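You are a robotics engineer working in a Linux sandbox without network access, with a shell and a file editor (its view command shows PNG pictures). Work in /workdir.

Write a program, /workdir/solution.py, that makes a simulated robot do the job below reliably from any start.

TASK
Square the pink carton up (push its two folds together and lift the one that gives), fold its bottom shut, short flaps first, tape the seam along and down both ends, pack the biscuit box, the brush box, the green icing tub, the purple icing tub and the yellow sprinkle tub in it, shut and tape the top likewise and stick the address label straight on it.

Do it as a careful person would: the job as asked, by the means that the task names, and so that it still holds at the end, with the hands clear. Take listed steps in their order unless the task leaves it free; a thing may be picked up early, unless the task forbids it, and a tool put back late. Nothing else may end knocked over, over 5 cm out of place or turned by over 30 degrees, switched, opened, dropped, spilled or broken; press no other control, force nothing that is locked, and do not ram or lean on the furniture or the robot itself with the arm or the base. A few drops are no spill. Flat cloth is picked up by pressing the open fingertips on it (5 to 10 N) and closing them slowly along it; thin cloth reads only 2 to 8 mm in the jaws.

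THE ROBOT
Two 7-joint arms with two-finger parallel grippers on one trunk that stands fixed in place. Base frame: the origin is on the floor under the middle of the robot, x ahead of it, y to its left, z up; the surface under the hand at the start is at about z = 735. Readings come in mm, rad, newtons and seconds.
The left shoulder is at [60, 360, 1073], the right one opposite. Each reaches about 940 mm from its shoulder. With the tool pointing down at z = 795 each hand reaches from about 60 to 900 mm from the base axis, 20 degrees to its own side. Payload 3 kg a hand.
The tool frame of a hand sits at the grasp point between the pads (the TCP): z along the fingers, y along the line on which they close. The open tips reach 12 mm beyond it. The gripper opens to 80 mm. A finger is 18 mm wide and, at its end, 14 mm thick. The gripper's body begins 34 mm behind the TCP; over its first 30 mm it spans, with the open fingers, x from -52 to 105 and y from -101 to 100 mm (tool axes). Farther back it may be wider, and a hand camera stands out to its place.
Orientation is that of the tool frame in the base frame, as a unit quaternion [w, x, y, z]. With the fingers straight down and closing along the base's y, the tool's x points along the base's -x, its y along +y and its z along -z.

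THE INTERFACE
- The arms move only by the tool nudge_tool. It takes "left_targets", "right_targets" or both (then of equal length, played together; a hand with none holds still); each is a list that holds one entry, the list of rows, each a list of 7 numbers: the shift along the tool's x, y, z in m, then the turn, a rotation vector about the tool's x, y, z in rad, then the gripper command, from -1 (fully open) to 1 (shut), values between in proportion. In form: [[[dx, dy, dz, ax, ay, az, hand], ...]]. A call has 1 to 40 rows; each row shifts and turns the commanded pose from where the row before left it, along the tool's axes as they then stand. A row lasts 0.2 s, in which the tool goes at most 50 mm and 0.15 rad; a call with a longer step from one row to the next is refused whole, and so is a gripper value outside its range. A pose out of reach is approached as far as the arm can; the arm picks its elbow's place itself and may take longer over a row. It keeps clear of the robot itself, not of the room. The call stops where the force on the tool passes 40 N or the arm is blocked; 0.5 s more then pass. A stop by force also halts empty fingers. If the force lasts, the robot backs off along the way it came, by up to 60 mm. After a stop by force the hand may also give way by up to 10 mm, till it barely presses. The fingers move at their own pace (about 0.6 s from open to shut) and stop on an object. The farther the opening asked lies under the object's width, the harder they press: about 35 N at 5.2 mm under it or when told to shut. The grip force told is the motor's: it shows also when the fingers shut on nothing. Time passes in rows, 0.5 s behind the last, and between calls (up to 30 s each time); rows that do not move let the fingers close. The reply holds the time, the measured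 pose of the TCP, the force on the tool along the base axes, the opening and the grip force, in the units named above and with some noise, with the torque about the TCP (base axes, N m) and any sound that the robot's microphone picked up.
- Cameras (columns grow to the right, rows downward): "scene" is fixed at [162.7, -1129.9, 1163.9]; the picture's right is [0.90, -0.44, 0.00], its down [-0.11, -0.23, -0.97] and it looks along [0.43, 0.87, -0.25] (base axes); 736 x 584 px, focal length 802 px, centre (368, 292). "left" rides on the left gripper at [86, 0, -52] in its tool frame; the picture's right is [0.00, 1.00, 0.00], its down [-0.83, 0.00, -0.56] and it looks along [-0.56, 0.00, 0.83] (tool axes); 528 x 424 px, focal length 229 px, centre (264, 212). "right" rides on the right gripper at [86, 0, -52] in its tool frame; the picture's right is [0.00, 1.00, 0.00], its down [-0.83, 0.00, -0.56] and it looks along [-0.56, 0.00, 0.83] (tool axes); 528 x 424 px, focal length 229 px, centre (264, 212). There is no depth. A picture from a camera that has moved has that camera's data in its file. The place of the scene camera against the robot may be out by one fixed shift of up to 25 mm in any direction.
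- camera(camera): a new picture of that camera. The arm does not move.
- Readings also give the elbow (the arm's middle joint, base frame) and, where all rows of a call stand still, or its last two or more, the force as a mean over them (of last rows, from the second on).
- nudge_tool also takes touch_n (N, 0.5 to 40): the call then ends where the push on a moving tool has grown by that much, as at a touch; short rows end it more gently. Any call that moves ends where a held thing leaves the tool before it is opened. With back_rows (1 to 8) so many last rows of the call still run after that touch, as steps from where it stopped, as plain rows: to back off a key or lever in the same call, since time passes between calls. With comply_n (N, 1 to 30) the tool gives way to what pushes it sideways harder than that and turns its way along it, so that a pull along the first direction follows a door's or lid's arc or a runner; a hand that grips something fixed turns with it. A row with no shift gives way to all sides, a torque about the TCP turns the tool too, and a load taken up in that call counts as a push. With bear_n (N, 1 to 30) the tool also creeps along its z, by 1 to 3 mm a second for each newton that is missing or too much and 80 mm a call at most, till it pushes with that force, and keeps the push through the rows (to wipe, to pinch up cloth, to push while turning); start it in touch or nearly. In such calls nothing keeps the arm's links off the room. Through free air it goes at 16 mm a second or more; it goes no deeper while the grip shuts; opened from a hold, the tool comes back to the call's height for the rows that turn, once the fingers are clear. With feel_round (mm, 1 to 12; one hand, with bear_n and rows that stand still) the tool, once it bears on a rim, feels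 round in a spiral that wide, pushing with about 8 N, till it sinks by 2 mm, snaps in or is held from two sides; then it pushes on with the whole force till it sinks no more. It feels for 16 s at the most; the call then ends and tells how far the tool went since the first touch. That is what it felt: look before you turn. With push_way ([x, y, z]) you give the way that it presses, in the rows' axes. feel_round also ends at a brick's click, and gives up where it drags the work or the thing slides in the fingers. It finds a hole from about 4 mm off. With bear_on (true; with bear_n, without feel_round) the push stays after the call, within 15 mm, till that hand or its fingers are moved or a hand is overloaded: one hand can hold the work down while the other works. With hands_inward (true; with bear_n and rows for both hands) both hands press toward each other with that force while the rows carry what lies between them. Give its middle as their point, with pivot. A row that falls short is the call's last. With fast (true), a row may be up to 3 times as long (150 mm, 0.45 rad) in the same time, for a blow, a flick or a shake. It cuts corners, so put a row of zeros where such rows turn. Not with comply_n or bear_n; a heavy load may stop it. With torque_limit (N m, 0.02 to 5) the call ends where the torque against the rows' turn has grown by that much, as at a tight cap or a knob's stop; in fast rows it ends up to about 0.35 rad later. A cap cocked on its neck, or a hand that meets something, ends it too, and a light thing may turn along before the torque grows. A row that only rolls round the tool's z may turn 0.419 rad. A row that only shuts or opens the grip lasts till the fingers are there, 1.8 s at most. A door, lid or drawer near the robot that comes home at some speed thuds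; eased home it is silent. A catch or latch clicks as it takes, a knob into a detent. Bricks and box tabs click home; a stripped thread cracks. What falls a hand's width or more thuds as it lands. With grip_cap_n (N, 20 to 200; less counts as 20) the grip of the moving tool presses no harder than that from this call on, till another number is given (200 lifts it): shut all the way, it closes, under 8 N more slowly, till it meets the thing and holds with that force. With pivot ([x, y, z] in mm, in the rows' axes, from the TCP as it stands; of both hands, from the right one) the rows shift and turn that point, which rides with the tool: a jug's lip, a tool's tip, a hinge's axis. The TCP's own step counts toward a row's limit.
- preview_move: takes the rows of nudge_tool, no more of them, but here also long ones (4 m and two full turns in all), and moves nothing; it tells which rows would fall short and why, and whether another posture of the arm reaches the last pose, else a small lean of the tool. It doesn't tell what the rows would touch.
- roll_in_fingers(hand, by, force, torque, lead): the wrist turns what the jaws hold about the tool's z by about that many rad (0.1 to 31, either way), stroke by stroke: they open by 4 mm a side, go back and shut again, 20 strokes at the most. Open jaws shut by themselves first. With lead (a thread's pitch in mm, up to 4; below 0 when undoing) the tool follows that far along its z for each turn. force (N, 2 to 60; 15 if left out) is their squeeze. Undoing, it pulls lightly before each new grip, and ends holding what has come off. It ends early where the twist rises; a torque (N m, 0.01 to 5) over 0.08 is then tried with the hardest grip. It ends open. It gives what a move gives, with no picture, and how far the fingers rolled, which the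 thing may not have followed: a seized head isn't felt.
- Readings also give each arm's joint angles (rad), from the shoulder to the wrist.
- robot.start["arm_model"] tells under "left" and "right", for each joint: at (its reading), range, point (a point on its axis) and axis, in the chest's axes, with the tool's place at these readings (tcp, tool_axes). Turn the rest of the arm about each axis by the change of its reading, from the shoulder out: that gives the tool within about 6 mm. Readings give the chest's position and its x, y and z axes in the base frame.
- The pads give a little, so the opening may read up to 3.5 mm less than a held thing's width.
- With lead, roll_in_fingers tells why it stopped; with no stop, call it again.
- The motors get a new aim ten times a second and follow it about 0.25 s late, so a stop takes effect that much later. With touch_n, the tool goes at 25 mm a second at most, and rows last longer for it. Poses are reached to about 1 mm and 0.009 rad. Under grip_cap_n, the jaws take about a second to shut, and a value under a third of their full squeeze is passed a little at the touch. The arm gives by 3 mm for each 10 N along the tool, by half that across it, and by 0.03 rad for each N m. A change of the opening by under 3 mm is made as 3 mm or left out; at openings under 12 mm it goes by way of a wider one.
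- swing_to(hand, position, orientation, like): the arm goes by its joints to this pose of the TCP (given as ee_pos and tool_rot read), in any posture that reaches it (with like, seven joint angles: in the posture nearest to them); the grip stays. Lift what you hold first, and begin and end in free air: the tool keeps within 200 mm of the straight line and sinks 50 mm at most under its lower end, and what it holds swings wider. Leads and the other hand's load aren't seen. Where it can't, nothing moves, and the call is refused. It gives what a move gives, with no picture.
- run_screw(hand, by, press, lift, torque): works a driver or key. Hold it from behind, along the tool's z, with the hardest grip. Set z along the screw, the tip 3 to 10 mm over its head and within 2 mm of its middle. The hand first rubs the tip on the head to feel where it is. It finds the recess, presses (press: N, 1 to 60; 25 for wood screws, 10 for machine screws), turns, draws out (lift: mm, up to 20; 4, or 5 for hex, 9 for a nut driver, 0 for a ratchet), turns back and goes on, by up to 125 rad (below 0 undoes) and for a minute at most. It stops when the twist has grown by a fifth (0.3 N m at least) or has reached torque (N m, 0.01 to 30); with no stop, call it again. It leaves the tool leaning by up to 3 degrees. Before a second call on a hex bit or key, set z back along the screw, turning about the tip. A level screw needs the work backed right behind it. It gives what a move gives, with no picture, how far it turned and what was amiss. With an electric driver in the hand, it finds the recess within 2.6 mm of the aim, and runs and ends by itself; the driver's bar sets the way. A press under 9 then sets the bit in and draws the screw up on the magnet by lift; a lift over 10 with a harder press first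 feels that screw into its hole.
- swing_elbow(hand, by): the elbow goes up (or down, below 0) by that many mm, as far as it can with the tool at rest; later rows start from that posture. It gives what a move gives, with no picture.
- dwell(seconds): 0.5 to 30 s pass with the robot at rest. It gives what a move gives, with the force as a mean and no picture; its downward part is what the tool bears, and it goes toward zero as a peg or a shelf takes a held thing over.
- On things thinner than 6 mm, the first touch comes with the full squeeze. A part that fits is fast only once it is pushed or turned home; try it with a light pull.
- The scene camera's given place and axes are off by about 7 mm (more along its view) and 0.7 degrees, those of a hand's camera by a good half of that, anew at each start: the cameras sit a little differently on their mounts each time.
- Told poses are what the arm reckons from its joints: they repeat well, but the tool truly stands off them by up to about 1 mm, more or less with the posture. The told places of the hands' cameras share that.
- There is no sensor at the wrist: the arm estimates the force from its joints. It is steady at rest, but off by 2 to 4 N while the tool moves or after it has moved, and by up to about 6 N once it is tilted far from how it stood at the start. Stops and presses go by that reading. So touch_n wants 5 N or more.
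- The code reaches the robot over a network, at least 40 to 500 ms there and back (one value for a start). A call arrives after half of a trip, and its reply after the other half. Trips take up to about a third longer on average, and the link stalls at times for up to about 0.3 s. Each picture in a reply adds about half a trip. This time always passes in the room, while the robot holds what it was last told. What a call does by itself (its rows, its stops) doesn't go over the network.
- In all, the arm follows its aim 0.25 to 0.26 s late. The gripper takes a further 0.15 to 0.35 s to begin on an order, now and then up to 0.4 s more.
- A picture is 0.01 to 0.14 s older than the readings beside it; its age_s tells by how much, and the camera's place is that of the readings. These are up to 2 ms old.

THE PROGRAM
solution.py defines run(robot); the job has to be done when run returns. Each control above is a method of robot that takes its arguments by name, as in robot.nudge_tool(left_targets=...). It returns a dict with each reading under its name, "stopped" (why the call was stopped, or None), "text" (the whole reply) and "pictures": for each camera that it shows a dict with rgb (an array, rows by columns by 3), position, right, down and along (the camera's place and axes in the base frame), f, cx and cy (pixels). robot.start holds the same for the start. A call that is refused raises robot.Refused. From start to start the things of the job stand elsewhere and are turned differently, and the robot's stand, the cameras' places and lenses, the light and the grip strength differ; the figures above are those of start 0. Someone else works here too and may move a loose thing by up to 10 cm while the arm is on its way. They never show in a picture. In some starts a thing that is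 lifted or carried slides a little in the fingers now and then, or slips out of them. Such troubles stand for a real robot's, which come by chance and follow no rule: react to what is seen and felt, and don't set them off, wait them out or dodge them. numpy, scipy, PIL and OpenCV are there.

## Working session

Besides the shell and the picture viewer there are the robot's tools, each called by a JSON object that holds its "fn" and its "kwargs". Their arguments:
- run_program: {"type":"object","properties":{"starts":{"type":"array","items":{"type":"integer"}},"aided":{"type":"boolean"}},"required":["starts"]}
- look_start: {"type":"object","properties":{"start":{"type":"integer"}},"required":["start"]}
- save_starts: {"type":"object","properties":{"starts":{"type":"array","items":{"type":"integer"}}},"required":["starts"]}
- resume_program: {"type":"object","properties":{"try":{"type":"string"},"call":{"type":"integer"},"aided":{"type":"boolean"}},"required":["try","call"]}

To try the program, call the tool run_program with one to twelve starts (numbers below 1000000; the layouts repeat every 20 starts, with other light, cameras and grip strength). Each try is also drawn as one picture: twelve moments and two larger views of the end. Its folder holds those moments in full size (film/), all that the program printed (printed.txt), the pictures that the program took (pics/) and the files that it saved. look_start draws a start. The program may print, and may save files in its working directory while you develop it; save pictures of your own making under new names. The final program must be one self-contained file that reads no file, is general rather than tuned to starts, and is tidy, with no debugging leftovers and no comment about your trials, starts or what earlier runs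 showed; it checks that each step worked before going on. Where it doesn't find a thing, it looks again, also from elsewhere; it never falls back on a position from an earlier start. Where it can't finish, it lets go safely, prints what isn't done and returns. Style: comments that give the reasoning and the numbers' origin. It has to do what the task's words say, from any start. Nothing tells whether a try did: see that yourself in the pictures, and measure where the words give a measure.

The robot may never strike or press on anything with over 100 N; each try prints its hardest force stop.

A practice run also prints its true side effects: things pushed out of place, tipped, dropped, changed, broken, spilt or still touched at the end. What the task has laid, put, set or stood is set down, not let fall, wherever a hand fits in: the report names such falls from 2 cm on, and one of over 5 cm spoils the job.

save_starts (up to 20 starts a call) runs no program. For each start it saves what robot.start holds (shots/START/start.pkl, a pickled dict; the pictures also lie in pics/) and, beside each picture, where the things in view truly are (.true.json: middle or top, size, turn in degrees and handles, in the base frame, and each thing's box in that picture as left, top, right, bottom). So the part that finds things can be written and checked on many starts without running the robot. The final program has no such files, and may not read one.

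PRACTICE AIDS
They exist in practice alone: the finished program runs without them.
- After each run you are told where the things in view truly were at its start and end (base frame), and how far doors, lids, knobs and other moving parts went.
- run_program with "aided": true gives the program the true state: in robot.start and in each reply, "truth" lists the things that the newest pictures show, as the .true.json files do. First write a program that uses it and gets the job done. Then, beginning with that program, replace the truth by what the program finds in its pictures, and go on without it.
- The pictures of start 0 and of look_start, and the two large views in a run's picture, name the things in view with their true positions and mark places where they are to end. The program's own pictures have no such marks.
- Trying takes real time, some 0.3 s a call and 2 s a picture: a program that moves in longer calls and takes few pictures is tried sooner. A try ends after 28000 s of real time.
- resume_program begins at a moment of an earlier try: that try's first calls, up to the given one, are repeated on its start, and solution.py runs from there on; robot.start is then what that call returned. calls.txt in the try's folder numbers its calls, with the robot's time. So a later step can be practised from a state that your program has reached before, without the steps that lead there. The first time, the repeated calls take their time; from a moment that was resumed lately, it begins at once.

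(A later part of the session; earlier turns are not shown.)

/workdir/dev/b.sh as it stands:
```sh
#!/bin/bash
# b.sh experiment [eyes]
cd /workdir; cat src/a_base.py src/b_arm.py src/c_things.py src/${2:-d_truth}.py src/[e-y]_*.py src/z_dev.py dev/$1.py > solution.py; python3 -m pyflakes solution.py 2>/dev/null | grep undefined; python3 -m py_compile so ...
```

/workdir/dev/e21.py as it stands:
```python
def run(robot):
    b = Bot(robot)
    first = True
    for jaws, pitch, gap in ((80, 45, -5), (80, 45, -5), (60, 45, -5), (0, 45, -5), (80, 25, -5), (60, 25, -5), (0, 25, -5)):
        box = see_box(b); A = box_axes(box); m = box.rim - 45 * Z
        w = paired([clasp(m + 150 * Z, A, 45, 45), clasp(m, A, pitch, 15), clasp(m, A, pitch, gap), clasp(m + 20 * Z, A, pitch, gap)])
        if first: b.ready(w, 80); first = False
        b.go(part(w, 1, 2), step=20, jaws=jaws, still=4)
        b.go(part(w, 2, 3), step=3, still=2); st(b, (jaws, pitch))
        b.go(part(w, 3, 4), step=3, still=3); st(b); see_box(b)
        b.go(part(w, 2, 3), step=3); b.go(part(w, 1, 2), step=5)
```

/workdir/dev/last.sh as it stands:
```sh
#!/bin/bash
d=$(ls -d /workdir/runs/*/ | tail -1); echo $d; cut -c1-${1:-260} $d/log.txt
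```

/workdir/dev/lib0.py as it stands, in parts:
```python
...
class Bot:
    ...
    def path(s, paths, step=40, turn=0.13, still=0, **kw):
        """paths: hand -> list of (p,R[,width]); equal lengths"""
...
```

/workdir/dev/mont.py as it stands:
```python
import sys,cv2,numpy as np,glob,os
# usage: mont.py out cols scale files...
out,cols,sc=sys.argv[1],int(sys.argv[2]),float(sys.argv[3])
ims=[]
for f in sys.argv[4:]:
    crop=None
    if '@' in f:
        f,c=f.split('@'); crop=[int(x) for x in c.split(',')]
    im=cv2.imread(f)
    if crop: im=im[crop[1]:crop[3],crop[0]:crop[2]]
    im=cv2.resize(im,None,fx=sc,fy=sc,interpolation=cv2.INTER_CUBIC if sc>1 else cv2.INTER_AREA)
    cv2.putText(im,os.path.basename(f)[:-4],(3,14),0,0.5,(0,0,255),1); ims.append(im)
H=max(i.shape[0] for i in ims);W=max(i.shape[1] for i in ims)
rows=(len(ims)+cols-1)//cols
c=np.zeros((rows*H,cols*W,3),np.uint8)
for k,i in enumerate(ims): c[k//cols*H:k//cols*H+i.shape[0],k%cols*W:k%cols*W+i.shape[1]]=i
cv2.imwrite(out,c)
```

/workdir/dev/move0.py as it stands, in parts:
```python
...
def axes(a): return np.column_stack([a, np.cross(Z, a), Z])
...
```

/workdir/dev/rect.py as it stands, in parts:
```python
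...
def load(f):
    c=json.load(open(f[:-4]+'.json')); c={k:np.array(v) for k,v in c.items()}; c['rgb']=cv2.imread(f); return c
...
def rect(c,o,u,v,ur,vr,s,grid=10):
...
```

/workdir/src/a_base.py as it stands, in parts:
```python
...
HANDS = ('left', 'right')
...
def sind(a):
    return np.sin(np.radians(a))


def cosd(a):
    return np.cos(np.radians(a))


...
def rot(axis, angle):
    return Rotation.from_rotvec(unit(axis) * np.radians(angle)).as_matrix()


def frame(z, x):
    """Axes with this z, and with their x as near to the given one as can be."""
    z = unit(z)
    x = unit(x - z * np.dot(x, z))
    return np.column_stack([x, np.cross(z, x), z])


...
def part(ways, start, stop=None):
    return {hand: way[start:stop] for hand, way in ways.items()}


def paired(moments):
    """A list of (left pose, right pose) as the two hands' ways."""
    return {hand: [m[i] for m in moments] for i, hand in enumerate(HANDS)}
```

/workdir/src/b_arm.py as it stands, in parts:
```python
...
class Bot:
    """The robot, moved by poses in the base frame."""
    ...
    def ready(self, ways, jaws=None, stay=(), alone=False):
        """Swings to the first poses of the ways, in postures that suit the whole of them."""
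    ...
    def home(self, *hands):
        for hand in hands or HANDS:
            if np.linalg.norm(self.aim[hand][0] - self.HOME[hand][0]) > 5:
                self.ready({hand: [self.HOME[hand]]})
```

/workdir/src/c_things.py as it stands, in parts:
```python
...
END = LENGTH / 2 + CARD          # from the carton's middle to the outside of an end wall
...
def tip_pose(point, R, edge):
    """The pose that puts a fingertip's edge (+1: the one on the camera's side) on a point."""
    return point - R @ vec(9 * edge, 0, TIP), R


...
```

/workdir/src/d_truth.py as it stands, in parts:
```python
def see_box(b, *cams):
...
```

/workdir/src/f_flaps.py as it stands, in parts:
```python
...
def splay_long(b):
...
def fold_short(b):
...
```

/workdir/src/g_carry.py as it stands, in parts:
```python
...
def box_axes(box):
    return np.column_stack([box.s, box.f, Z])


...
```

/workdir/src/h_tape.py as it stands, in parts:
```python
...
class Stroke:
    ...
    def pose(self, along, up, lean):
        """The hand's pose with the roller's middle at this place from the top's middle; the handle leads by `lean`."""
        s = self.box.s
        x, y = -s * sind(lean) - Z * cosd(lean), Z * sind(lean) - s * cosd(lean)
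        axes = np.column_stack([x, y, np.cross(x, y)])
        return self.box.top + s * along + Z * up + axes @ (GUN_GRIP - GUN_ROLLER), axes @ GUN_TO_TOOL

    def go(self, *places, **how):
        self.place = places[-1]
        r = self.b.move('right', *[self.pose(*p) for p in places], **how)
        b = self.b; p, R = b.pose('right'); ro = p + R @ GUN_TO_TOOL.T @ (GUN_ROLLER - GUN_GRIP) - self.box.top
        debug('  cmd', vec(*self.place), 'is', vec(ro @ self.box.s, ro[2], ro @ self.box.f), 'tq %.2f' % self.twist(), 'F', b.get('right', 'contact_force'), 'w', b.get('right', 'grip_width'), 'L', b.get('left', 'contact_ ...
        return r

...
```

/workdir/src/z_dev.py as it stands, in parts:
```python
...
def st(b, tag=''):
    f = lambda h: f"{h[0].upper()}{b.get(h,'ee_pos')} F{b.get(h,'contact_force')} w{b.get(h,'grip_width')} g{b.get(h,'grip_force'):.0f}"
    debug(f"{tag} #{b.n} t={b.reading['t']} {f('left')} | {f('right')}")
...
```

{"fn": "resume_program", "kwargs": {"try": "runs/046_start4", "call": 52, "aided": true}}

```text
start 4: the program crashed; ended at 169 s after 11 calls; force stops 1, the hardest at 45 N; side effects: parcel is still touched; picture: runs/047_start4/film.png
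truly, at the start (base frame, mm): pink carton middle [505.0, 48.0, 737.0], turned -88.0 degrees; biscuit box middle [765.0, 119.0, 752.0], turned -30.0 degrees; pink carton inside top [460.0, 46.0, 813.0], turned -88.0 degrees; brush box middle [735.0, -85.0, 745.0], turned -105.0 degrees; green icing tub middle [747.0, -213.0, 753.0], turned -69.0 degrees; purple icing tub middle [537.0, 416.0, 753.0], turned -84.0 degrees; yellow sprinkle tub middle [409.0, 281.0, 753.0], turned -60.0 degrees; address label middle [744.0, 262.0, 810.0], turned -62.0 degrees; pink carton back top flap middle [600.0, -98.0, 746.0], turned to 0.0 degrees (shut 90.0, open 0.0); pink carton right top flap middle [597.0, -128.0, 739.0], turned to -0.0 degrees (shut 90.0, open 0.0); pink carton back wall middle [511.0, -102.0, 746.0], turned to 178.0 degrees (shut 90.0, open 0.0); pink carton right wall middle [513.0, -132.0, 739.0], turned to 2.0 degrees (shut 90.0, open 0.0); pink carton back bottom flap middle [423.0, -106.0, 746.0], turned to 0.0 degrees (shut 90.0, open 0.0); pink carton right bottom flap middle [428.0, -136.0, 739.0], turned to -0.0 degrees (shut 90.0, open 0.0); pink carton front top flap middle [594.0, 52.0, 737.0], turned to 0.0 degrees (shut 90.0, open 0.0); red tape gun middle [541.0, -348.0, 764.0], turned 9.0 degrees
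truly, at the end (base frame, mm): pink carton middle [177.0, 102.0, 729.0], turned -90.0 degrees; biscuit box middle [765.0, 119.0, 752.0], turned -30.0 degrees; brush box middle [735.0, -85.0, 745.0], turned -105.0 degrees; green icing tub middle [747.0, -213.0, 753.0], turned -69.0 degrees; purple icing tub middle [537.0, 416.0, 753.0], turned -84.0 degrees; yellow sprinkle tub middle [409.0, 281.0, 753.0], turned -60.0 degrees; address label middle [744.0, 262.0, 810.0], turned -62.0 degrees; pink carton left wall middle [217.0, 165.0, 779.0], turned to 54.9 degrees (shut 90.0, open 0.0); pink carton right wall middle [216.0, -48.0, 777.0], turned to 54.9 degrees (shut 90.0, open 0.0); pink carton left bottom flap middle [149.0, 156.0, 826.0], turned to 17.8 degrees (shut 90.0, open 0.0); pink carton right bottom flap middle [163.0, -30.0, 836.0], turned to 34.9 degrees (shut 90.0, open 0.0); pink carton left top flap middle [283.0, 165.0, 725.0], turned to 1.0 degrees (shut 90.0, open 0.0); pink carton back wall middle [257.0, 16.0, 827.0], turned to 125.1 degrees (shut 90.0, open 0.0); pink carton back bottom flap middle [212.0, 16.0, 896.0], turned to -43.0 degrees (shut 90.0, open 0.0); pink carton right top flap middle [282.0, -48.0, 723.0], turned to -0.1 degrees (shut 90.0, open 0.0); pink carton front bottom flap middle [99.0, 102.0, 759.0], turned to -42.3 degrees (shut 90.0, open 0.0)
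truly, parts that move: pink carton back top flap turns from 90 (shut) to 0 (open) degrees: 0 at the start, 0 to 6 on the way, 1.4 at the end; pink carton right top flap turns from 90 (shut) to 0 (open) degrees: -0 at the start, -0.4 to -0 on the way, -0.1 at the end; pink carton back wall turns from 90 (shut) to 0 (open) degrees: 178 at the start, 89.5 to 178 on the way, 125.1 at the end; pink carton right wall turns from 90 (shut) to 0 (open) degrees: 2 at the start, 2 to 90.5 on the way, 54.9 at the end; pink carton back bottom flap turns from 90 (shut) to 0 (open) degrees: 0 at the start, -90.6 to 0 on the way, -43 at the end; pink carton right bottom flap turns from 90 (shut) to 0 (open) degrees: -0 at the start, -0 to 63.6 on the way, 34.9 at the end; pink carton front top flap turns from 90 (shut) to 0 (open) degrees: 0 at the start, -0.9 to 0.1 on the way, -0.9 at the end; pink carton left bottom flap turns from 90 (shut) to 0 (open) degrees: 0 at the start, 0 to 43.9 on the way, 17.8 at the end
Traceback (most recent call last):
  File "solution.py", line 624, in run
    b.go(part(w, 1, 2), step=20, jaws=jaws, still=4)
    ~~~~^^^^^^^^^^^^^^^^^^^^^^^^^^^^^^^^^^^^^^^^^^^^
  File "solution.py", line 263, in go
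    raise Trouble(reply['stopped'] or 'a pose was out of reach')
<run_path>.Trouble: a pose was out of reach
```

```bash
cd /workdir; dev/last.sh 170; sed -n 48,60p runs/046_start4/calls.txt
```

```text
/workdir/runs/047_start4/
box [349.3 -30.1 911.5] 84.0 tilt 88 z 856.0 bbf=-45.4 btf=2.8 bw=107.5 fbf=-44.4 lbf=43.9 ltf=2.8 lw=72.5 rbf=35.2 rw=72.5
ready left 0.01 [0.19, -0.53, 0.17, 2.8, 1.09, 1.0, -2.03]
ready right 0.01 [-0.06, -0.87, 0.28, 3.01, 1.15, 1.12, -1.95]
(80, 45) #5 t=157.6 L[361.9  87.7 878.3] F[-1.5 -0.9 -1. ] w80.1 g0 | R[ 338.  -148.   878.1] F[0.4 0.1 0.2] w80.1 g0
 #6 t=160.3 L[361.9  87.9 897.6] F[-1.5 -0.2 -1.6] w80.1 g0 | R[ 337.5 -148.   897.9] F[ 3.4 -0.6  0. ] w80.1 g0
box [104.3  75.5 839. ] 90.0 tilt 40 z 729.0 bbf=-44.0 btf=1.4 bw=110.7 lbf=17.6 ltf=1.1 lw=69.3 rbf=35.0 rtf=-0.1 rw=69.3
box [104.4  75.4 839. ] 90.0 tilt 40 z 729.0 bbf=-44.0 btf=1.4 bw=110.8 lbf=17.6 ltf=1.1 lw=69.2 rbf=35.0 rtf=-0.1 rw=69.2
   >> left hand out of reach, approached as far as the arm can: row 8 (row 8: the arm would meet the robot's body; short by 16.0 mm and 0.0 rad)
   >> right hand out of reach, approached as far as the arm can: row 8 (row 8: the arm would meet the robot's body; short by 5.0 mm and 0.0 rad)
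48 125.6 s swing_to
49 125.8 s camera
50 129.2 s nudge_tool
51 136.4 s nudge_tool
52 145.1 s dwell
53 148.9 s nudge_tool
54 151.1 s swing_to
55 155.0 s swing_to
56 155.1 s camera
57 159.2 s swing_to
58 162.8 s swing_to
59 163.0 s camera
60 165.5 s nudge_tool
```

```bash
cd /workdir; ls runs/047_start4/pics runs/047_start4/film; cat runs/047_start4/printed.txt | head; sed -n 24,54p runs/047_start4/calls.txt | tr '\n' ';'; echo; sed -n 24,54p runs/046_start4/calls.txt | tr '\n' ';'
```

```text
runs/047_start4/film:
00_54s.png
01_68s.png
02_76s.png
03_87s.png
04_106s.png
05_114s.png
06_127s.png
07_134s.png
08_143s.png
09_160s.png
10_160s.png
11_169s.png

runs/047_start4/pics:
075_scene.json
075_scene.png
083_scene.json
083_scene.png
086_scene.json
086_scene.png
Traceback (most recent call last):
  File "solution.py", line 624, in run
    b.go(part(w, 1, 2), step=20, jaws=jaws, still=4)
    ~~~~^^^^^^^^^^^^^^^^^^^^^^^^^^^^^^^^^^^^^^^^^^^^
  File "solution.py", line 263, in go
    raise Trouble(reply['stopped'] or 'a pose was out of reach')
24 57.2 s swing_to;25 57.4 s camera;26 61.4 s swing_to;27 65.1 s swing_to;28 65.3 s camera;29 68.2 s nudge_tool;30 72.7 s nudge_tool;31 76.4 s nudge_tool;32 78.5 s swing_to;33 82.3 s swing_to;34 82.4 s camera;35 84.1 s nudge_tool;36 87.5 s swing_to;37 90.0 s swing_to;38 90.1 s camera;39 92.7 s nudge_tool;40 97.2 s nudge_tool;41 105.8 s dwell;42 110.5 s nudge_tool;43 113.7 s swing_to;44 116.2 s swing_to;45 116.3 s camera;46 117.8 s nudge_tool;47 119.9 s swing_to;48 123.5 s swing_to;49 123.6 s camera;50 127.0 s nudge_tool;51 134.3 s nudge_tool;52 142.9 s dwell;53 143.1 s camera;54 148.1 s swing_to;
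24 57.2 s swing_to;25 57.4 s camera;26 61.4 s swing_to;27 64.8 s swing_to;28 65.0 s camera;29 68.0 s nudge_tool;30 72.4 s nudge_tool;31 76.1 s nudge_tool;32 78.2 s swing_to;33 82.0 s swing_to;34 82.2 s camera;35 83.8 s nudge_tool;36 87.2 s swing_to;37 89.7 s swing_to;38 89.9 s camera;39 92.4 s nudge_tool;40 99.7 s nudge_tool;41 108.4 s dwell;42 113.0 s nudge_tool;43 116.0 s swing_to;44 118.2 s swing_to;45 118.4 s camera;46 119.8 s nudge_tool;47 121.9 s swing_to;48 125.6 s swing_to;49 125.8 s camera;50 129.2 s nudge_tool;51 136.4 s nudge_tool;52 145.1 s dwell;53 148.9 s nudge_tool;54 151.1 s swing_to;
```

```bash
cd /workdir; d=runs/047_start4/film; python3 dev/mont.py v/m.png 4 0.95 $(for f in $d/0[0-7]*; do echo $f@100,60,480,450; done)
```

```text
(no output)
```

View /workdir/v/m.png

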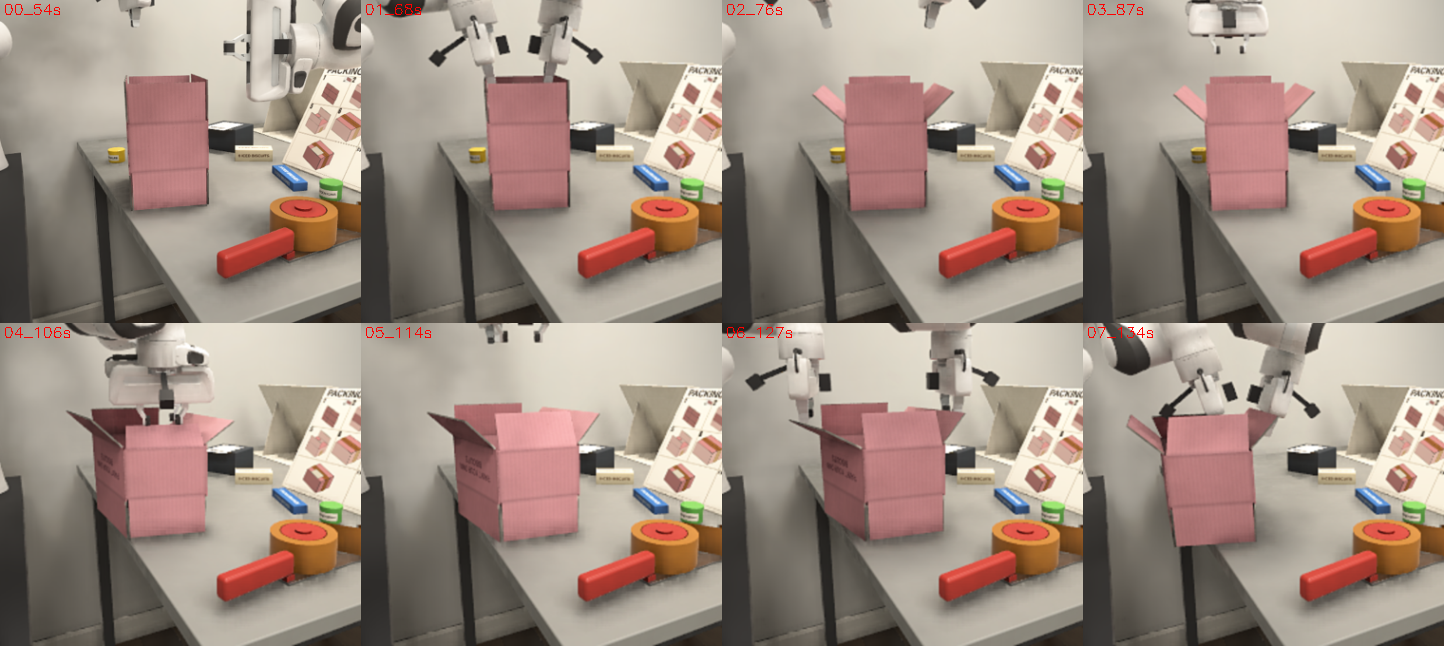

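```bash
cd /workdir; sed -i 's/^    first = True/    splay_long(b); b.home(); fold_short(b); b.home(); first = True/' dev/e21.py; dev/b.sh e21
```

```text
(no output)
```

{"fn": "resume_program", "kwargs": {"try": "runs/020_start4", "call": 24, "aided": true}}

```text
start 4: the program ran to its end; ended at 205 s after 72 calls; force stops 0; side effects: none; picture: runs/048_start4/film.png
truly, at the start (base frame, mm): pink carton middle [505.0, 48.0, 737.0], turned -88.0 degrees; biscuit box middle [765.0, 119.0, 752.0], turned -30.0 degrees; pink carton inside top [460.0, 46.0, 813.0], turned -88.0 degrees; brush box middle [735.0, -85.0, 745.0], turned -105.0 degrees; green icing tub middle [747.0, -213.0, 753.0], turned -69.0 degrees; purple icing tub middle [537.0, 416.0, 753.0], turned -84.0 degrees; yellow sprinkle tub middle [409.0, 281.0, 753.0], turned -60.0 degrees; address label middle [744.0, 262.0, 810.0], turned -62.0 degrees; pink carton back top flap middle [600.0, -98.0, 746.0], turned to 0.0 degrees (shut 90.0, open 0.0); pink carton right top flap middle [597.0, -128.0, 739.0], turned to -0.0 degrees (shut 90.0, open 0.0); pink carton back wall middle [511.0, -102.0, 746.0], turned to 178.0 degrees (shut 90.0, open 0.0); pink carton right wall middle [513.0, -132.0, 739.0], turned to 2.0 degrees (shut 90.0, open 0.0); pink carton back bottom flap middle [423.0, -106.0, 746.0], turned to 0.0 degrees (shut 90.0, open 0.0); pink carton right bottom flap middle [428.0, -136.0, 739.0], turned to -0.0 degrees (shut 90.0, open 0.0); pink carton front top flap middle [594.0, 52.0, 737.0], turned to 0.0 degrees (shut 90.0, open 0.0); red tape gun middle [541.0, -348.0, 764.0], turned 9.0 degrees
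truly, at the end (base frame, mm): pink carton middle [374.0, -4.0, 861.0], turned -89.0 degrees; biscuit box middle [765.0, 119.0, 752.0], turned -30.0 degrees; pink carton inside top [451.0, -3.0, 906.0], turned -89.0 degrees; brush box middle [735.0, -85.0, 745.0], turned -105.0 degrees; green icing tub middle [747.0, -213.0, 753.0], turned -69.0 degrees; purple icing tub middle [537.0, 416.0, 753.0], turned -84.0 degrees; yellow sprinkle tub middle [409.0, 281.0, 753.0], turned -60.0 degrees; address label middle [744.0, 262.0, 810.0], turned -62.0 degrees; pink carton left wall middle [450.0, 100.0, 861.0], turned to 87.4 degrees (shut 90.0, open 0.0); pink carton right wall middle [452.0, -113.0, 861.0], turned to 87.4 degrees (shut 90.0, open 0.0); pink carton left bottom flap middle [449.0, 62.0, 908.0], turned to 90.9 degrees (shut 90.0, open 0.0); pink carton right bottom flap middle [454.0, -75.0, 907.0], turned to 91.5 degrees (shut 90.0, open 0.0); pink carton left top flap middle [450.0, 100.0, 777.0], turned to 0.0 degrees (shut 90.0, open 0.0); pink carton right top flap middle [452.0, -113.0, 777.0], turned to -0.0 degrees (shut 90.0, open 0.0); pink carton back wall middle [528.0, -9.0, 861.0], turned to 92.6 degrees (shut 90.0, open 0.0); pink carton front bottom flap middle [348.0, -4.0, 939.0], turned to -44.4 degrees (shut 90.0, open 0.0)
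truly, parts that move: pink carton back top flap turns from 90 (shut) to 0 (open) degrees: 0 at the start, 0 to 0.7 on the way, 0.3 at the end; pink carton right top flap turns from 90 (shut) to 0 (open) degrees: -0 at the start, -0 to -0 on the way, -0 at the end; pink carton back wall turns from 90 (shut) to 0 (open) degrees: 178 at the start, 89.5 to 178 on the way, 92.6 at the end; pink carton right wall turns from 90 (shut) to 0 (open) degrees: 2 at the start, 2 to 90.5 on the way, 87.4 at the end; pink carton back bottom flap turns from 90 (shut) to 0 (open) degrees: 0 at the start, -90.1 to 0.3 on the way, -44.7 at the end; pink carton right bottom flap turns from 90 (shut) to 0 (open) degrees: -0 at the start, -0 to 151.9 on the way, 91.5 at the end; pink carton front top flap turns from 90 (shut) to 0 (open) degrees: 0 at the start, -0.4 to 0.4 on the way, 0.4 at the end; pink carton left bottom flap turns from 90 (shut) to 0 (open) degrees: 0 at the start, 0 to 151.1 on the way, 90.9 at the end
```

```bash
cd /workdir; dev/last.sh 170 | grep -v ^ready
```

```text
/workdir/runs/048_start4/
box [454.1 -10.2 911.5] 75.0 tilt 90 z 861.0 bbf=0.0 bw=89.5 fbf=0.0 lbf=0.0 lw=90.5 rbf=-0.0 rtf=-0.0 rw=90.5
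box [449.5  -3.3 911.5] 75.0 tilt 90 z 861.0 bbf=0.3 bw=91.2 fbf=0.0 ftf=0.2 lbf=0.0 lw=88.8 rbf=-0.0 rw=88.8
box [447.9  -4.3 911.5] 75.0 tilt 90 z 861.0 bbf=-44.9 bw=92.8 fbf=-44.7 lbf=0.0 lw=87.2 rbf=-0.0 rw=87.2
box [447.9  -4.3 911.5] 75.0 tilt 90 z 861.0 bbf=-44.9 bw=92.8 fbf=-44.7 lbf=0.0 ltf=0.0 lw=87.2 rbf=-0.0 rw=87.2
box [447.4  -4.5 911.5] 76.0 tilt 90 z 861.0 bbf=-44.9 bw=92.4 fbf=-44.6 lbf=91.1 lw=87.6 rbf=91.7 rw=87.6
(80, 45) #26 t=133.2 L[478.4 115.5 878.4] F[ 2.7 10.9 -1. ] w80.1 g0 | R[ 418.3 -123.5  877.5] F[ -3.4 -11.2   0.9] w80.1 g0
 #27 t=135.8 L[478.2 115.1 898.5] F[ 1.1  9.7 -1.1] w80.1 g0 | R[ 418.9 -124.   897.4] F[ -1.5 -13.    0.6] w80.1 g0
box [449.   -5.2 911.5] 78.0 tilt 90 z 861.0 bw=92.6 fbf=-44.5 lbf=91.0 ltf=0.0 lw=87.4 rbf=91.6 rtf=-0.0 rw=87.4
box [449.   -5.2 911.5] 78.0 tilt 90 z 861.0 bw=92.6 fbf=-44.5 lbf=91.0 ltf=0.0 lw=87.4 rbf=91.6 rtf=-0.0 rw=87.4
(80, 45) #33 t=144.0 L[476.2 116.  878. ] F[ 1.3 11.1 -0.6] w80.1 g0 | R[ 424.3 -124.8  877.5] F[ -0.4 -12.8   1.7] w80.1 g0
 #34 t=146.6 L[475.4 115.7 898.4] F[ 1.4  8.8 -1.8] w80.1 g0 | R[ 423.5 -125.4  897.3] F[ -0.2 -11.2   2. ] w80.1 g0
box [447.7  -4.6 911.5] 80.0 tilt 90 z 861.0 bbf=-44.8 bw=92.6 lbf=91.0 ltf=0.0 lw=87.4 rbf=91.6 rtf=-0.0 rw=87.4
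box [447.7  -5.6 911.5] 80.0 tilt 90 z 861.0 bbf=-44.7 bw=92.6 lbf=91.0 ltf=0.0 lw=87.4 rbf=91.6 rtf=-0.0 rw=87.4
(60, 45) #40 t=154.8 L[470.1 116.3 878.2] F[ 1.5 10.1 -1.2] w59.9 g0 | R[ 427.4 -126.5  877.4] F[ -0.7 -12.5   0.6] w59.9 g0
 #41 t=157.4 L[469.8 116.1 898.3] F[ 0.7  9.2 -1.1] w59.9 g0 | R[ 426.9 -126.6  897.8] F[ -0.1 -10.2   1.3] w59.9 g0
box [450.2  -6.  911.5] 82.0 tilt 90 z 861.0 bw=92.6 fbf=-44.5 lbf=91.0 ltf=0.0 lw=87.4 rbf=91.6 rtf=-0.0 rw=87.4
box [450.2  -6.  911.5] 82.0 tilt 90 z 861.0 bw=92.6 fbf=-44.4 lbf=91.0 ltf=0.0 lw=87.4 rbf=91.6 rtf=-0.0 rw=87.4
(0, 45) #47 t=165.6 L[468.3 116.6 877.8] F[ 1.8 11.6  0.3] w0.0 g19 | R[ 433.8 -127.4  877.9] F[ 1.4 -9.7  0.9] w0.0 g19
 #48 t=168.3 L[468.3 116.6 897.9] F[ 1.8 11.7 -2. ] w0.0 g19 | R[ 433.6 -127.4  897.8] F[  0.5 -11.8  -0.6] w0.0 g19
box [449.6  -6.4 911.5] 84.0 tilt 90 z 861.0 bbf=-44.7 bw=92.6 lbf=91.0 ltf=0.0 lw=87.4 rbf=91.6 rtf=-0.0 rw=87.4
box [449.6  -6.4 911.5] 84.0 tilt 90 z 861.0 bw=92.6 fbf=-44.4 lbf=91.0 ltf=0.0 lw=87.4 rbf=91.5 rtf=-0.0 rw=87.4
(80, 25) #54 t=176.8 L[463.5 116.7 872.5] F[ 1.3  9.7 -1.4] w79.5 g0 | R[ 437.3 -128.5  872.1] F[  0.4 -12.5   1.3] w79.5 g0
 #55 t=179.5 L[463.4 116.5 892.8] F[ 0.6 10.9 -1.4] w79.5 g0 | R[ 437.9 -128.8  892.4] F[  1.4 -12.9   0.5] w79.5 g0
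box [448.   -6.7 911.5] 86.0 tilt 90 z 861.0 bbf=-44.7 bw=92.6 lbf=90.9 ltf=0.0 lw=87.4 rbf=91.5 rtf=-0.0 rw=87.4
box [448.   -6.7 911.5] 86.0 tilt 90 z 861.0 bbf=-44.7 bw=92.6 lbf=90.9 ltf=0.0 lw=87.4 rbf=91.5 rtf=-0.0 rw=87.4
(60, 25) #61 t=187.6 L[457.4 116.8 872.8] F[ 0.9 12.2 -0.7] w59.4 g0 | R[ 440.8 -129.2  872.5] F[  2.  -12.2   0.5] w59.4 g0
 #62 t=190.3 L[457.2 116.7 892.3] F[ 0.  13.2 -1.9] w59.4 g0 | R[ 440.1 -129.3  892.3] F[  1.8 -12.6   0.5] w59.4 g0
box [450.3  -7.1 911.5] 88.0 tilt 90 z 861.0 bw=92.6 fbf=-44.4 lbf=90.9 ltf=0.0 lw=87.4 rbf=91.5 rtf=-0.0 rw=87.4
box [450.3  -7.1 911.5] 88.0 tilt 90 z 861.0 bw=92.6 fbf=-44.4 lbf=90.9 ltf=0.0 lw=87.4 rbf=91.5 rtf=-0.0 rw=87.4
(0, 25) #68 t=198.4 L[455.3 116.5 872.4] F[-0.6 12.3  0.1] w0.0 g19 | R[ 447.4 -130.   872.1] F[  2.7 -13.4   0.7] w0.0 g19
 #69 t=201.1 L[455.2 116.5 892.7] F[-1.5 12.  -0.8] w0.0 g18 | R[ 447.1 -129.8  892.6] F[  2.6 -11.6  -0.1] w0.0 g19
box [450.5  -6.1 911.5] 91.0 tilt 90 z 861.0 bw=92.6 fbf=-44.4 lbf=90.9 ltf=0.0 lw=87.4 rbf=91.5 rtf=-0.0 rw=87.4
```

```bash
cd /workdir; cat > dev/e21.py <<'E'
def cl(middle, axes, pitch, gap):
    poses = []
    for out in (axes[:, 0], -axes[:, 0]):
        up = axes[:, 2]
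        R = frame(-out * cosd(pitch) - up * sind(pitch), up)
        poses.append(tip_pose(middle + out * (END + gap), R, 1 if pitch > 0 else 0))
    return poses
def run(robot):
    b = Bot(robot)
    splay_long(b); b.home(); fold_short(b); b.home(); first = True
    for jaws, pitch, gap, kw in ((0, 0, -4, {}), (80, 0, -4, {}), (80, 10, -4, {}), (80, 20, -10, {}), (80, 20, -1, dict(hands_inward=True, bear_n=12)), (80, 0, -1, dict(hands_inward=True, bear_n=12))):
        box = see_box(b); A = box_axes(box); A = rot(Z, -box.skew) @ A; m = box.rim - 25 * Z
        w = paired([cl(m + 150 * Z, A, 10, 45), cl(m, A, pitch, 15), cl(m, A, pitch, gap), cl(m + 20 * Z, A, pitch, gap)])
        if first: b.ready(w, 80); first = False
        b.go(part(w, 1, 2), step=20, jaws=jaws, still=4)
        b.go(part(w, 2, 3), step=3, still=2 if not kw else 12, **kw); st(b, (jaws, pitch, kw))
        b.go(part(w, 3, 4), step=3, still=3, **kw); st(b); see_box(b)
        b.go(part(w, 2, 3), step=3); b.go(part(w, 1, 2), step=5)
        b.aim = {h: b.pose(h) for h in HANDS} if kw else b.aim
E
dev/b.sh e21
```

```text
(no output)
```

{"fn": "resume_program", "kwargs": {"try": "runs/020_start4", "call": 24, "aided": true}}

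```text
start 4: the program ran to its end; ended at 197 s after 65 calls; force stops 0; side effects: none; picture: runs/049_start4/film.png
truly, at the start (base frame, mm): pink carton middle [505.0, 48.0, 737.0], turned -88.0 degrees; biscuit box middle [765.0, 119.0, 752.0], turned -30.0 degrees; pink carton inside top [460.0, 46.0, 813.0], turned -88.0 degrees; brush box middle [735.0, -85.0, 745.0], turned -105.0 degrees; green icing tub middle [747.0, -213.0, 753.0], turned -69.0 degrees; purple icing tub middle [537.0, 416.0, 753.0], turned -84.0 degrees; yellow sprinkle tub middle [409.0, 281.0, 753.0], turned -60.0 degrees; address label middle [744.0, 262.0, 810.0], turned -62.0 degrees; pink carton back top flap middle [600.0, -98.0, 746.0], turned to 0.0 degrees (shut 90.0, open 0.0); pink carton right top flap middle [597.0, -128.0, 739.0], turned to -0.0 degrees (shut 90.0, open 0.0); pink carton back wall middle [511.0, -102.0, 746.0], turned to 178.0 degrees (shut 90.0, open 0.0); pink carton right wall middle [513.0, -132.0, 739.0], turned to 2.0 degrees (shut 90.0, open 0.0); pink carton back bottom flap middle [423.0, -106.0, 746.0], turned to 0.0 degrees (shut 90.0, open 0.0); pink carton right bottom flap middle [428.0, -136.0, 739.0], turned to -0.0 degrees (shut 90.0, open 0.0); pink carton front top flap middle [594.0, 52.0, 737.0], turned to 0.0 degrees (shut 90.0, open 0.0); red tape gun middle [541.0, -348.0, 764.0], turned 9.0 degrees
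truly, at the end (base frame, mm): pink carton middle [369.0, 9.0, 861.0], turned -99.0 degrees; biscuit box middle [765.0, 119.0, 752.0], turned -30.0 degrees; pink carton inside top [445.0, -2.0, 906.0], turned -99.0 degrees; brush box middle [735.0, -85.0, 745.0], turned -105.0 degrees; green icing tub middle [747.0, -213.0, 753.0], turned -69.0 degrees; purple icing tub middle [537.0, 416.0, 753.0], turned -84.0 degrees; yellow sprinkle tub middle [409.0, 281.0, 753.0], turned -60.0 degrees; address label middle [744.0, 262.0, 810.0], turned -62.0 degrees; pink carton left wall middle [462.0, 102.0, 861.0], turned to 89.3 degrees (shut 90.0, open 0.0); pink carton right wall middle [429.0, -109.0, 861.0], turned to 89.3 degrees (shut 90.0, open 0.0); pink carton left bottom flap middle [455.0, 65.0, 907.0], turned to 91.6 degrees (shut 90.0, open 0.0); pink carton right bottom flap middle [435.0, -71.0, 908.0], turned to 90.6 degrees (shut 90.0, open 0.0); pink carton left top flap middle [462.0, 102.0, 777.0], turned to 0.0 degrees (shut 90.0, open 0.0); pink carton right top flap middle [428.0, -109.0, 777.0], turned to -0.0 degrees (shut 90.0, open 0.0); pink carton back wall middle [521.0, -16.0, 861.0], turned to 90.7 degrees (shut 90.0, open 0.0); pink carton front bottom flap middle [343.0, 14.0, 939.0], turned to -45.0 degrees (shut 90.0, open 0.0)
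truly, parts that move: pink carton back top flap turns from 90 (shut) to 0 (open) degrees: 0 at the start, 0 to 1 on the way, 0.7 at the end; pink carton right top flap turns from 90 (shut) to 0 (open) degrees: -0 at the start, -0 to -0 on the way, -0 at the end; pink carton back wall turns from 90 (shut) to 0 (open) degrees: 178 at the start, 87.6 to 178 on the way, 90.7 at the end; pink carton right wall turns from 90 (shut) to 0 (open) degrees: 2 at the start, 2 to 92.4 on the way, 89.3 at the end; pink carton back bottom flap turns from 90 (shut) to 0 (open) degrees: 0 at the start, -90.6 to 0.4 on the way, -45.2 at the end; pink carton right bottom flap turns from 90 (shut) to 0 (open) degrees: -0 at the start, -0 to 150.6 on the way, 90.6 at the end; pink carton front top flap turns from 90 (shut) to 0 (open) degrees: 0 at the start, -0.4 to 0.7 on the way, 0.7 at the end; pink carton left bottom flap turns from 90 (shut) to 0 (open) degrees: 0 at the start, 0 to 152.4 on the way, 91.6 at the end
```

```bash
cd /workdir; dev/last.sh 170 | tail -n +12
```

```text
ready left 0.71 [0.07, -0.42, 0.06, 2.33, 0.03, 1.24, 0.12]
ready right 0.71 [0.1, -0.42, 0.04, 2.33, 0.02, 1.24, 0.13]
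box [446.4  -4.5 911.5] 76.0 tilt 90 z 861.0 bbf=-45.4 bw=92.4 fbf=-45.2 lbf=91.9 lw=87.6 rbf=90.9 rw=87.6
ready left 0.18 [0.04, 0.06, -0.04, 2.41, 1.31, 1.56, 0.66]
ready right 0.18 [-0.02, -0.34, 0.08, 2.86, 1.69, 1.3, 0.64]
(0, 0, {}) #26 t=131.2 L[471.3 114.7 886.4] F[-2.   9.6  0.4] w0.0 g16 | R[ 422.8 -122.5  885.8] F[  0.1 -11.7   5.3] w0.0 g19
 #27 t=133.8 L[471.7 114.4 906.5] F[ 1.1  9.8 -1.4] w0.0 g16 | R[ 422.6 -122.4  905.6] F[ 0.4 -8.5 -0.8] w0.0 g19
box [446.9  -4.4 911.5] 76.0 tilt 90 z 881.0 bbf=-45.4 bw=87.6 fbf=-45.2 lbf=91.9 ltf=0.0 lw=92.4 rbf=90.8 rtf=-0.0 rw=92.4
box [445.6  -3.8 911.5] 77.0 tilt 90 z 861.0 bw=89.7 fbf=-45.2 lbf=91.8 ltf=0.0 lw=90.3 rbf=90.7 rtf=-0.0 rw=90.3
(80, 0, {}) #33 t=141.9 L[473.4 114.5 886.1] F[ 1.6 10.7  0.6] w79.8 g0 | R[ 418.2 -121.2  885.8] F[  1.4 -12.5   3.5] w79.5 g0
 #34 t=144.6 L[473.6 114.9 906. ] F[ 1.7  9.7 -1.5] w79.8 g0 | R[ 418.4 -121.2  905.3] F[ 1.8 -9.8  0.5] w79.5 g0
box [447.4  -3.7 911.5] 77.0 tilt 90 z 881.0 bbf=-45.3 bw=90.4 fbf=-45.1 lbf=91.8 ltf=0.0 lw=89.6 rbf=90.7 rtf=-0.0 rw=89.6
box [446.4  -3.7 911.5] 77.0 tilt 90 z 861.0 bw=90.4 fbf=-45.1 lbf=91.8 ltf=0.0 lw=89.6 rbf=90.7 rtf=-0.0 rw=89.6
(80, 10, {}) #40 t=153.0 L[472.8 116.  879.8] F[ 0.2 10.2 -0.2] w80.1 g0 | R[ 420.4 -122.7  879.6] F[  0.1 -11.    2.1] w79.5 g0
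 #41 t=155.6 L[472.6 116.7 899.2] F[ 1.5 10.3 -0.9] w80.1 g0 | R[ 420.3 -122.   898.8] F[  1.5 -10.7   1.7] w79.5 g0
box [446.7  -2.6 911.5] 77.0 tilt 90 z 881.0 bbf=-45.3 bw=89.6 fbf=-45.1 lbf=91.8 ltf=0.0 lw=90.5 rbf=90.7 rtf=-0.0 rw=90.4
box [446.6  -3.8 911.5] 77.0 tilt 90 z 861.0 bw=89.7 fbf=-45.1 lbf=91.8 ltf=0.0 lw=90.3 rbf=90.7 rtf=-0.0 rw=90.3
(80, 20, {}) #47 t=164.4 L[475.9 117.1 882.8] F[ 4.2 21.8 -1.8] w80.1 g0 | R[ 419.2 -122.1  881.1] F[ -3.7 -24.    2.5] w79.5 g0
 #48 t=167.0 L[475.6 116.9 903.5] F[ 3.7 21.6  0.4] w80.1 g0 | R[ 419.6 -122.5  901.3] F[ -4.5 -23.1   0.7] w79.5 g0
box [446.4  -2.9 911.5] 79.0 tilt 90 z 861.0 bbf=-45.3 bw=92.6 lbf=91.8 ltf=0.0 lw=87.4 rbf=90.7 rtf=-0.0 rw=87.4
box [446.4  -3.9 911.5] 79.0 tilt 90 z 861.0 bw=92.6 fbf=-45.1 lbf=91.8 ltf=0.0 lw=87.4 rbf=90.7 rtf=-0.0 rw=87.4
(80, 20, {'hands_inward': True, 'bear_n': 12}) #54 t=177.2 L[464.7 118.2 882.7] F[ 2.8 11.1 -1.8] w80.1 g0 | R[ 429.  -125.2  882.4] F[ -0.3 -12.4   1.2] w79.5 g0
 #55 t=179.8 L[464.6 118.3 902.5] F[ 0.8 11.5 -1. ] w80.1 g0 | R[ 429.4 -125.3  901.7] F[  0.6 -13.4   1.1] w79.5 g0
box [444.7  -3.1 911.5] 81.0 tilt 90 z 861.0 bbf=-45.2 bw=89.4 lbf=91.7 ltf=0.0 lw=90.7 rbf=90.6 rtf=-0.0 rw=90.7
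box [444.6  -3.4 911.5] 81.0 tilt 90 z 861.0 bbf=-45.2 bw=89.6 lbf=91.7 ltf=0.0 lw=90.4 rbf=90.6 rtf=-0.0 rw=90.4
(80, 0, {'hands_inward': True, 'bear_n': 12}) #61 t=190.2 L[466.2 116.5 887.4] F[ 0.3 12.2  1.5] w80.1 g0 | R[ 426.  -122.2  886.6] F[  1.7 -10.    2.4] w79.5 g0
 #62 t=192.8 L[466.5 116.5 906.4] F[ 0.9 12.1 -0.8] w80.1 g0 | R[ 426.  -121.9  906.5] F[  1.4 -13.7   0.2] w79.5 g0
box [446.5  -2.6 911.5] 81.0 tilt 90 z 881.0 bbf=-45.2 bw=90.5 fbf=-45.0 lbf=91.7 ltf=0.0 lw=89.5 rbf=90.6 rtf=-0.0 rw=89.5
```

```bash
cd /workdir; python3 - <<'E'
import sys; sys.path.insert(0,'dev')
from rect import *
c=load('runs/046_start4/pics/177_scene.png')
yaw=np.radians(93); s=np.array([np.cos(yaw),np.sin(yaw),0]); f=np.cross(s,[0,0,1.])
top=np.array([439.5,-39.4,914.5])
a=rect(c,top-108*s,f,[0,0,1],(-90,90),(-120,20),4)
b=rect(c,top,f,s,(-90,90),(-120,120),2.33)
cv2.imwrite('v/m.png',np.hstack([a,cv2.resize(b,(b.shape[1],a.shape[0]))]))
E
```

```text
(no output)
```

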